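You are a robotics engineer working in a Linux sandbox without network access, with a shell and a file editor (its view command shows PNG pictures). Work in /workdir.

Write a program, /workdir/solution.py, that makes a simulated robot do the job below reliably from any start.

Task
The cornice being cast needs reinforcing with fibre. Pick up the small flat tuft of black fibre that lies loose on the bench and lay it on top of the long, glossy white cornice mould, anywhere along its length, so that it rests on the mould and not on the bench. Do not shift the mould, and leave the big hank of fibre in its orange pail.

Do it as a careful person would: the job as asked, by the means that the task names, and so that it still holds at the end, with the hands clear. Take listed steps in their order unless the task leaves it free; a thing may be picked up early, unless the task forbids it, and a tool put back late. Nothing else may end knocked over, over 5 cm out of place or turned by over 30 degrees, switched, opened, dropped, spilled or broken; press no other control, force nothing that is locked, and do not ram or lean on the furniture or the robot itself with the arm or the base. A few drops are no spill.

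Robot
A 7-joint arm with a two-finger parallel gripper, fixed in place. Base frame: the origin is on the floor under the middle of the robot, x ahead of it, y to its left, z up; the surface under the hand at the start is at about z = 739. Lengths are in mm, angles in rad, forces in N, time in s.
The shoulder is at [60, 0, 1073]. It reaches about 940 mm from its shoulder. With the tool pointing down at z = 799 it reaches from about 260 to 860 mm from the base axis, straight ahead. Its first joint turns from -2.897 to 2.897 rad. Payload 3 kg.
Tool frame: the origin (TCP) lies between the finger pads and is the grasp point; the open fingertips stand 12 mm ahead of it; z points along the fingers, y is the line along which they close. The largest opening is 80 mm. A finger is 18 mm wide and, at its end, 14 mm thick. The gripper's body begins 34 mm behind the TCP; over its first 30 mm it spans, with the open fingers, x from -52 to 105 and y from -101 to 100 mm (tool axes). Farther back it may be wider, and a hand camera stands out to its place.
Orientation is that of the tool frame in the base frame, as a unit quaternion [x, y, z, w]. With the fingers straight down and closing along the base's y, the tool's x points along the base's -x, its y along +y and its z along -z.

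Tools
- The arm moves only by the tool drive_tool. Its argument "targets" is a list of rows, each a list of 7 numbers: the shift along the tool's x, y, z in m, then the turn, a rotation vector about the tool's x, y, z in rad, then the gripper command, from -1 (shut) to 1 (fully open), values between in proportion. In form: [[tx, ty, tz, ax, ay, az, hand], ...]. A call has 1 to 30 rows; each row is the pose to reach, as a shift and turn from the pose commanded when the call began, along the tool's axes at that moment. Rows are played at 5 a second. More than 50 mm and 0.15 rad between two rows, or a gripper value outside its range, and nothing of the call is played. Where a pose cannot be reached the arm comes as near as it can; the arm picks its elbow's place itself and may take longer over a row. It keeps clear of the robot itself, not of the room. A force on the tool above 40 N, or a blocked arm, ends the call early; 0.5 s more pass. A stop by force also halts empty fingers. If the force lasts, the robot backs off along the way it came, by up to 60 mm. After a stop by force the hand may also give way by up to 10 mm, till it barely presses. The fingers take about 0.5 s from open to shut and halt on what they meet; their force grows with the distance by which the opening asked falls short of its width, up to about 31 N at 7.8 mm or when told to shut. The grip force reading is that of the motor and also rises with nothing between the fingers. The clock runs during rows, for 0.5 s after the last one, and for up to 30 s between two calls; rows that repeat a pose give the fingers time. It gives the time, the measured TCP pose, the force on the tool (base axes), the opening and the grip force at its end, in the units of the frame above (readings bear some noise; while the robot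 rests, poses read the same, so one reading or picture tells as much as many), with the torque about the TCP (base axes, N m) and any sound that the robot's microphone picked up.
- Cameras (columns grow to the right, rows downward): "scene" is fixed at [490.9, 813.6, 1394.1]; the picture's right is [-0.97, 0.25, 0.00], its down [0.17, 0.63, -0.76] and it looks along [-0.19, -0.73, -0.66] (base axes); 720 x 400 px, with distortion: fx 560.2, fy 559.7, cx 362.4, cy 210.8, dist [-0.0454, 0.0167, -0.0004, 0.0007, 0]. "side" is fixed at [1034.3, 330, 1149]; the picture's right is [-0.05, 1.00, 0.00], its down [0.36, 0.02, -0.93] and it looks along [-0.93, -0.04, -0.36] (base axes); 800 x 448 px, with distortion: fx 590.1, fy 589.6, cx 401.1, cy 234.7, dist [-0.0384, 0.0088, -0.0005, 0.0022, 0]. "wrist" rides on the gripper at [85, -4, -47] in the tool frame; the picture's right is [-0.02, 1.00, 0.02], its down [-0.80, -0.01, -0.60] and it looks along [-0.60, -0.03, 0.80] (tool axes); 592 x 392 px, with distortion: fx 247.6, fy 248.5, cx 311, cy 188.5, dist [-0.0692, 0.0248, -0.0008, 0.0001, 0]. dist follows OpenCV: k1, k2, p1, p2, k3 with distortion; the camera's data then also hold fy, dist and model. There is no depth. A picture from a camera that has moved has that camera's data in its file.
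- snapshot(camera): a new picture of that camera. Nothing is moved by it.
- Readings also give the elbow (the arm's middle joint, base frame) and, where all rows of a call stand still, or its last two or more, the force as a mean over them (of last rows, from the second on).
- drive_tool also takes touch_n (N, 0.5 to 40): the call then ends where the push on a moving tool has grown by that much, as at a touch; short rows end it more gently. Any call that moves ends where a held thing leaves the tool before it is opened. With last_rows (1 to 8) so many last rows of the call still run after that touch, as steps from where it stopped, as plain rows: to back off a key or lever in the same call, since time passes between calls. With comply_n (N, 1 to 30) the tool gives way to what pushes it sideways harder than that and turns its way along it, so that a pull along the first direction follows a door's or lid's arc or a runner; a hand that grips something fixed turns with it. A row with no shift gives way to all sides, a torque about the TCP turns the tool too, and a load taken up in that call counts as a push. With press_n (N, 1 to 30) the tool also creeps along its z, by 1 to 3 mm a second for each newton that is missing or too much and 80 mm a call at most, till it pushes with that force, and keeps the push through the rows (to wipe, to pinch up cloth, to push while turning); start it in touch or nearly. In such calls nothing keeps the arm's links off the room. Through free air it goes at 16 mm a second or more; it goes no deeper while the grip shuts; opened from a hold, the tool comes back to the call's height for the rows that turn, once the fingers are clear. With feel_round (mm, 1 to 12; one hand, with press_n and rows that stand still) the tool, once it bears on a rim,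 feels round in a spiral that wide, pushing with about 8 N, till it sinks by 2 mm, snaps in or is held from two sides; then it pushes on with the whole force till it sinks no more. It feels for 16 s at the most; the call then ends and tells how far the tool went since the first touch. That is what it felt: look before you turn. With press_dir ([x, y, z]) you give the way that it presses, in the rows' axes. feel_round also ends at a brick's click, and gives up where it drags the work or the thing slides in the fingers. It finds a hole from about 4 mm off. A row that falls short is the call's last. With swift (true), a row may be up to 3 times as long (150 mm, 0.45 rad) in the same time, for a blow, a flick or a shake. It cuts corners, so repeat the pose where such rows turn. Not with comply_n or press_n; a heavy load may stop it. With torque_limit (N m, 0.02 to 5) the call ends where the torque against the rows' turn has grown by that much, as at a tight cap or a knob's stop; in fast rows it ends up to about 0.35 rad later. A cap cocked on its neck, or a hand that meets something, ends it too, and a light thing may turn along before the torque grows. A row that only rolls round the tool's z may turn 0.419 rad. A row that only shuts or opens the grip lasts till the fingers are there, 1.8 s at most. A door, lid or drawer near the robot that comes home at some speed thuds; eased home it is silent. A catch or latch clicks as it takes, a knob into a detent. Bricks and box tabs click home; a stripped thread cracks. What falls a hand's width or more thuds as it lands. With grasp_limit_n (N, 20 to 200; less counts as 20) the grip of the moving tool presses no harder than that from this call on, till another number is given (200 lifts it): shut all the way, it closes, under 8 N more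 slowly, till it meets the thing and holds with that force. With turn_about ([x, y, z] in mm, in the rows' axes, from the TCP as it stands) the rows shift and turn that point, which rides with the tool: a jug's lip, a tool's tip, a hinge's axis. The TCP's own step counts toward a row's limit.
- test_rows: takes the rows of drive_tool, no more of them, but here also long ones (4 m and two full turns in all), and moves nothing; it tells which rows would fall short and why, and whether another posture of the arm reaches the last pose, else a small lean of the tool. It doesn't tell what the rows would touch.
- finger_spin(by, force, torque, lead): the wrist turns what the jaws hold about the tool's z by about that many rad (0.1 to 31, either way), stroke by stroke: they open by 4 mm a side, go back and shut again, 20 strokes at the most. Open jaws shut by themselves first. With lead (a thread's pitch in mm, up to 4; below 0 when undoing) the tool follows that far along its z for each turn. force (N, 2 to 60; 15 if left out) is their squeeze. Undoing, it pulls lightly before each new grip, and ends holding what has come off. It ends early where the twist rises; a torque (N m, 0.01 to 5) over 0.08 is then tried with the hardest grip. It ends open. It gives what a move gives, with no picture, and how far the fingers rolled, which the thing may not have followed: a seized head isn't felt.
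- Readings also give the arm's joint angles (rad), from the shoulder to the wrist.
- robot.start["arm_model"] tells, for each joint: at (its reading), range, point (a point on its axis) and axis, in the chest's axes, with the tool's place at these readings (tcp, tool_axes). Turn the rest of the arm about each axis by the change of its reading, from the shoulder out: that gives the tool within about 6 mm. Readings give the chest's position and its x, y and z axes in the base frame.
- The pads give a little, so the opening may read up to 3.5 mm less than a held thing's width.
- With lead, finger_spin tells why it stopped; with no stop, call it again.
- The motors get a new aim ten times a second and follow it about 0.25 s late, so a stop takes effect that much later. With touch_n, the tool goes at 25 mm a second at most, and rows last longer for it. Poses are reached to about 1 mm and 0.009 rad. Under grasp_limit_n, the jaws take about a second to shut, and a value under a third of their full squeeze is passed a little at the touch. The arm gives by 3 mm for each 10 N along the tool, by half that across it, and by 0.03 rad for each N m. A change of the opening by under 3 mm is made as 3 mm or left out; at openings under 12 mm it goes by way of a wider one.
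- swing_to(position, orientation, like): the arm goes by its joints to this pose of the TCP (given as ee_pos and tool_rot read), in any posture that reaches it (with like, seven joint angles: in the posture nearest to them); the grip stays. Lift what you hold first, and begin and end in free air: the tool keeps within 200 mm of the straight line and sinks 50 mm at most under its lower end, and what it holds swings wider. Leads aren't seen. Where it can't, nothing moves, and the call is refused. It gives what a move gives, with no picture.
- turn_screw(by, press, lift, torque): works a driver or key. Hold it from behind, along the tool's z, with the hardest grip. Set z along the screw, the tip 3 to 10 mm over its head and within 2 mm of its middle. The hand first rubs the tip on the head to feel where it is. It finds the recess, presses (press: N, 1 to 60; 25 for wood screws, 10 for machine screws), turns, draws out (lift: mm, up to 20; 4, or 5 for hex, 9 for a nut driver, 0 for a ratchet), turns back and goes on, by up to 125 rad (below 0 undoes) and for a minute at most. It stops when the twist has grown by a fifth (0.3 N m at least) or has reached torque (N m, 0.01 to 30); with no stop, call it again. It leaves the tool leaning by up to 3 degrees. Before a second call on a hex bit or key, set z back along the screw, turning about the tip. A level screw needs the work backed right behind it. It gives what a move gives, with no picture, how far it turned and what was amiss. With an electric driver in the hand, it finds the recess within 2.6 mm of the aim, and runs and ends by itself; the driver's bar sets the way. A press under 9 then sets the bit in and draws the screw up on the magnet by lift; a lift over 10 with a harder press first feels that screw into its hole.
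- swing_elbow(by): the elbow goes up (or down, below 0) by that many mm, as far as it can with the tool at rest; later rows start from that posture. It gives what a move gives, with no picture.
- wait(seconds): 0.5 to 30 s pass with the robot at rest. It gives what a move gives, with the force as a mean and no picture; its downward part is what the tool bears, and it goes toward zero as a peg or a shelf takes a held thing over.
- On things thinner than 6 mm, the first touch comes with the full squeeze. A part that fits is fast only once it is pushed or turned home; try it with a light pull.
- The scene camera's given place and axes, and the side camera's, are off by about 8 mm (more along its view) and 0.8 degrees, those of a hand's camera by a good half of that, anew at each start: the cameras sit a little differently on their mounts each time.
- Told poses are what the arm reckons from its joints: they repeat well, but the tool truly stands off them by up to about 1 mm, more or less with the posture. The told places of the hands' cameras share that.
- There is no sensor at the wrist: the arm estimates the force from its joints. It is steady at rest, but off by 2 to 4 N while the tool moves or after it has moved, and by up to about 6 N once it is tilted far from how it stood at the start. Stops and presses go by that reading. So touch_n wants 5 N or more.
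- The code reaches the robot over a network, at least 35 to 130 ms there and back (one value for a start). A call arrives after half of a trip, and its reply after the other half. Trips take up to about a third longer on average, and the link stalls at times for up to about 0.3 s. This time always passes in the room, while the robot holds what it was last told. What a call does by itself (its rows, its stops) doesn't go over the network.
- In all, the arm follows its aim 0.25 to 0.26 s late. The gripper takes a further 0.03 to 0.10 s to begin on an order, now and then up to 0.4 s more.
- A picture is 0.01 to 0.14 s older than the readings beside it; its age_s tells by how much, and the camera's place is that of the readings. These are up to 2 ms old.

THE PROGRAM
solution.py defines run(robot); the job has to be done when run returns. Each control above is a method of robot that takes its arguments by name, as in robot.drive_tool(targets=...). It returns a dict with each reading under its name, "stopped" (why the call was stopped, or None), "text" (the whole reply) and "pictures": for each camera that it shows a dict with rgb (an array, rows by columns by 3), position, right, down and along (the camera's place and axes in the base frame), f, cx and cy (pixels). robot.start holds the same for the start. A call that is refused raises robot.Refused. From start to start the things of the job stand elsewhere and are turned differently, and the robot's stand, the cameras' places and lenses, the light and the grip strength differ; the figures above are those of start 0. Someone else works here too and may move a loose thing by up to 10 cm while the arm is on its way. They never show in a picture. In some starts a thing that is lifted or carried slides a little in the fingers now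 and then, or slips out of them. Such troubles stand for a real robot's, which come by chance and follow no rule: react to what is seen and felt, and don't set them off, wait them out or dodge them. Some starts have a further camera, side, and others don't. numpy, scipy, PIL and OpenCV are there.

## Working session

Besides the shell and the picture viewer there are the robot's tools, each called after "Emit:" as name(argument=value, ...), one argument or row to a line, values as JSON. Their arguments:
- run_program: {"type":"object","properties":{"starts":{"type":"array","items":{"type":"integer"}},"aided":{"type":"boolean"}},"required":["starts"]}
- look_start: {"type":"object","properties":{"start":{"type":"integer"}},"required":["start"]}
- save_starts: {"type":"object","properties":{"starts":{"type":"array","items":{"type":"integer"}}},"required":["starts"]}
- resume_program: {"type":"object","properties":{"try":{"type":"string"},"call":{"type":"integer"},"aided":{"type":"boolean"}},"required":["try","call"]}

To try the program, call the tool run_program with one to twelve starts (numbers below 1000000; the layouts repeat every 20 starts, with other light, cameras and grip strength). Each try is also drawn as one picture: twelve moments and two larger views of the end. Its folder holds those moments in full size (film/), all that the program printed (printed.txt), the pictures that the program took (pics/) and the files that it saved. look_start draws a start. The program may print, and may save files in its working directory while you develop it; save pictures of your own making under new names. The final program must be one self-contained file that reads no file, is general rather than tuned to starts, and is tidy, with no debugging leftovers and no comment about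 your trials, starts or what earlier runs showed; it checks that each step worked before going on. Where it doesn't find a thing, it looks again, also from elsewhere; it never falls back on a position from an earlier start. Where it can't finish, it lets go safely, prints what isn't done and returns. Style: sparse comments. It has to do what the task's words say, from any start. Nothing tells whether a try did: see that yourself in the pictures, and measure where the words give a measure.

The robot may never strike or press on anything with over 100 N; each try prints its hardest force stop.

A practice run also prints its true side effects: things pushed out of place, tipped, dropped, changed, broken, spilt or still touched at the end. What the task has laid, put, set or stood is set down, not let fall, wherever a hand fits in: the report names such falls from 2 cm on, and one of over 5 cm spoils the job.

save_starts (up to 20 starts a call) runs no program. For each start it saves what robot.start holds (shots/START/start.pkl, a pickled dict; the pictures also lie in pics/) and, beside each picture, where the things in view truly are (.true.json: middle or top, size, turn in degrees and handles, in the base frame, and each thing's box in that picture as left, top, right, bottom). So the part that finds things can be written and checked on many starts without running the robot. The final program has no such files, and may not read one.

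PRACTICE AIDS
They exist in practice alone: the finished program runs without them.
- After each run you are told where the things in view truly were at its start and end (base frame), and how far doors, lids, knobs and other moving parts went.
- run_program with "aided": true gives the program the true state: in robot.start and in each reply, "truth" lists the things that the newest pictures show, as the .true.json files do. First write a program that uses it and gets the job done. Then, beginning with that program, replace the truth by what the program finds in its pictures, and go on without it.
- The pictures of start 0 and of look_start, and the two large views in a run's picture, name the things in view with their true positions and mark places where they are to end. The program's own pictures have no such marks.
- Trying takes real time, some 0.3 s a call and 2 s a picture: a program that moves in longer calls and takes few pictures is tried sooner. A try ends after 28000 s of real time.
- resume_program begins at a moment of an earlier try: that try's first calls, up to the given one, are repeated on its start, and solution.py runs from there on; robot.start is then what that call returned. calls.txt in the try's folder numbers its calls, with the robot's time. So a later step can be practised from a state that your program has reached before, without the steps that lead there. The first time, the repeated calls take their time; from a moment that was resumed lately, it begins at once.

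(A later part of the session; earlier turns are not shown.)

Emit:
run_program(
  starts=[413,458,519,606,671,748,803,865,922,997],
)

```text
start 413: the program ran to its end; ended at 90 s after 34 calls; force stops 0; side effects: none; picture: runs/024_start413/film.png
truly, at the start (base frame, mm): tuft of black fibre middle [362.0, 22.0, 829.0]; front cornice mould middle [557.0, 230.0, 838.0], turned -90.0 degrees
truly, at the end (base frame, mm): tuft of black fibre middle [554.0, 24.0, 862.0]; front cornice mould middle [557.0, 230.0, 838.0], turned -90.0 degrees
Done: the tuft lies on top of the mould.

start 458: the program ran to its end; ended at 110 s after 35 calls; force stops 0; side effects: none; picture: runs/024_start458/film.png
truly, at the start (base frame, mm): tuft of black fibre middle [356.0, 26.0, 844.0]; front cornice mould middle [551.0, 239.0, 854.0], turned -89.0 degrees
truly, at the end (base frame, mm): tuft of black fibre middle [558.0, 30.0, 878.0]; front cornice mould middle [551.0, 239.0, 854.0], turned -89.0 degrees
Done: the tuft lies on top of the mould.

start 519: the program ran to its end; ended at 91 s after 34 calls; force stops 0; side effects: none; picture: runs/024_start519/film.png
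truly, at the start (base frame, mm): tuft of black fibre middle [356.0, 98.0, 835.0]; front cornice mould middle [573.0, 280.0, 844.0], turned -97.0 degrees
truly, at the end (base frame, mm): tuft of black fibre middle [541.0, 78.0, 868.0]; front cornice mould middle [573.0, 280.0, 844.0], turned -97.0 degrees
Done: the tuft lies on top of the mould.

start 606: the program ran to its end; ended at 91 s after 34 calls; force stops 0; side effects: none; picture: runs/024_start606/film.png
truly, at the start (base frame, mm): tuft of black fibre middle [351.0, 104.0, 756.0]; front cornice mould middle [509.0, 307.0, 764.0], turned -84.0 degrees
truly, at the end (base frame, mm): tuft of black fibre middle [525.0, 124.0, 786.0]; front cornice mould middle [509.0, 307.0, 764.0], turned -84.0 degrees
Done: the tuft lies on top of the mould.

start 671: the program ran to its end; ended at 91 s after 34 calls; force stops 0; side effects: none; picture: runs/024_start671/film.png
truly, at the start (base frame, mm): tuft of black fibre middle [319.0, 148.0, 812.0]; front cornice mould middle [484.0, 367.0, 821.0], turned -84.0 degrees
truly, at the end (base frame, mm): tuft of black fibre middle [507.0, 170.0, 844.0]; front cornice mould middle [484.0, 367.0, 821.0], turned -84.0 degrees
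Done: the tuft lies on top of the mould.

start 748: the program ran to its end; ended at 90 s after 34 calls; force stops 0; side effects: none; picture: runs/024_start748/film.png
truly, at the start (base frame, mm): tuft of black fibre middle [346.0, 138.0, 879.0]; front cornice mould middle [523.0, 375.0, 889.0], turned -83.0 degrees
truly, at the end (base frame, mm): tuft of black fibre middle [547.0, 162.0, 913.0]; front cornice mould middle [523.0, 375.0, 889.0], turned -83.0 degrees
Done: the tuft lies on top of the mould.

start 803: the program ran to its end; ended at 89 s after 34 calls; force stops 0; side effects: none; picture: runs/024_start803/film.png
truly, at the start (base frame, mm): tuft of black fibre middle [417.0, 90.0, 750.0]; front cornice mould middle [604.0, 260.0, 759.0], turned -94.0 degrees
truly, at the end (base frame, mm): tuft of black fibre middle [584.0, 80.0, 780.0]; front cornice mould middle [604.0, 260.0, 759.0], turned -94.0 degrees
Done: the tuft lies on top of the mould.

start 865: the program ran to its end; ended at 88 s after 34 calls; force stops 0; side effects: none; picture: runs/024_start865/film.png
truly, at the start (base frame, mm): tuft of black fibre middle [371.0, 112.0, 860.0]; front cornice mould middle [586.0, 309.0, 870.0], turned -94.0 degrees
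truly, at the end (base frame, mm): tuft of black fibre middle [570.0, 100.0, 894.0]; front cornice mould middle [586.0, 309.0, 870.0], turned -94.0 degrees
Done: the tuft lies on top of the mould.

start 922: the program ran to its end; ended at 87 s after 33 calls; force stops 0; side effects: none; picture: runs/024_start922/film.png
truly, at the start (base frame, mm): tuft of black fibre middle [374.0, 76.0, 797.0]; front cornice mould middle [563.0, 275.0, 806.0], turned -90.0 degrees
truly, at the end (base frame, mm): tuft of black fibre middle [562.0, 80.0, 829.0]; front cornice mould middle [563.0, 275.0, 806.0], turned -90.0 degrees
Done: the tuft lies on top of the mould.

start 997: the program ran to its end; ended at 85 s after 33 calls; force stops 0; side effects: none; picture: runs/024_start997/film.png
truly, at the start (base frame, mm): tuft of black fibre middle [356.0, 151.0, 829.0]; front cornice mould middle [543.0, 365.0, 838.0], turned -88.0 degrees
truly, at the end (base frame, mm): tuft of black fibre middle [548.0, 162.0, 862.0]; front cornice mould middle [543.0, 365.0, 838.0], turned -88.0 degrees
Done: the tuft lies on top of the mould.
```

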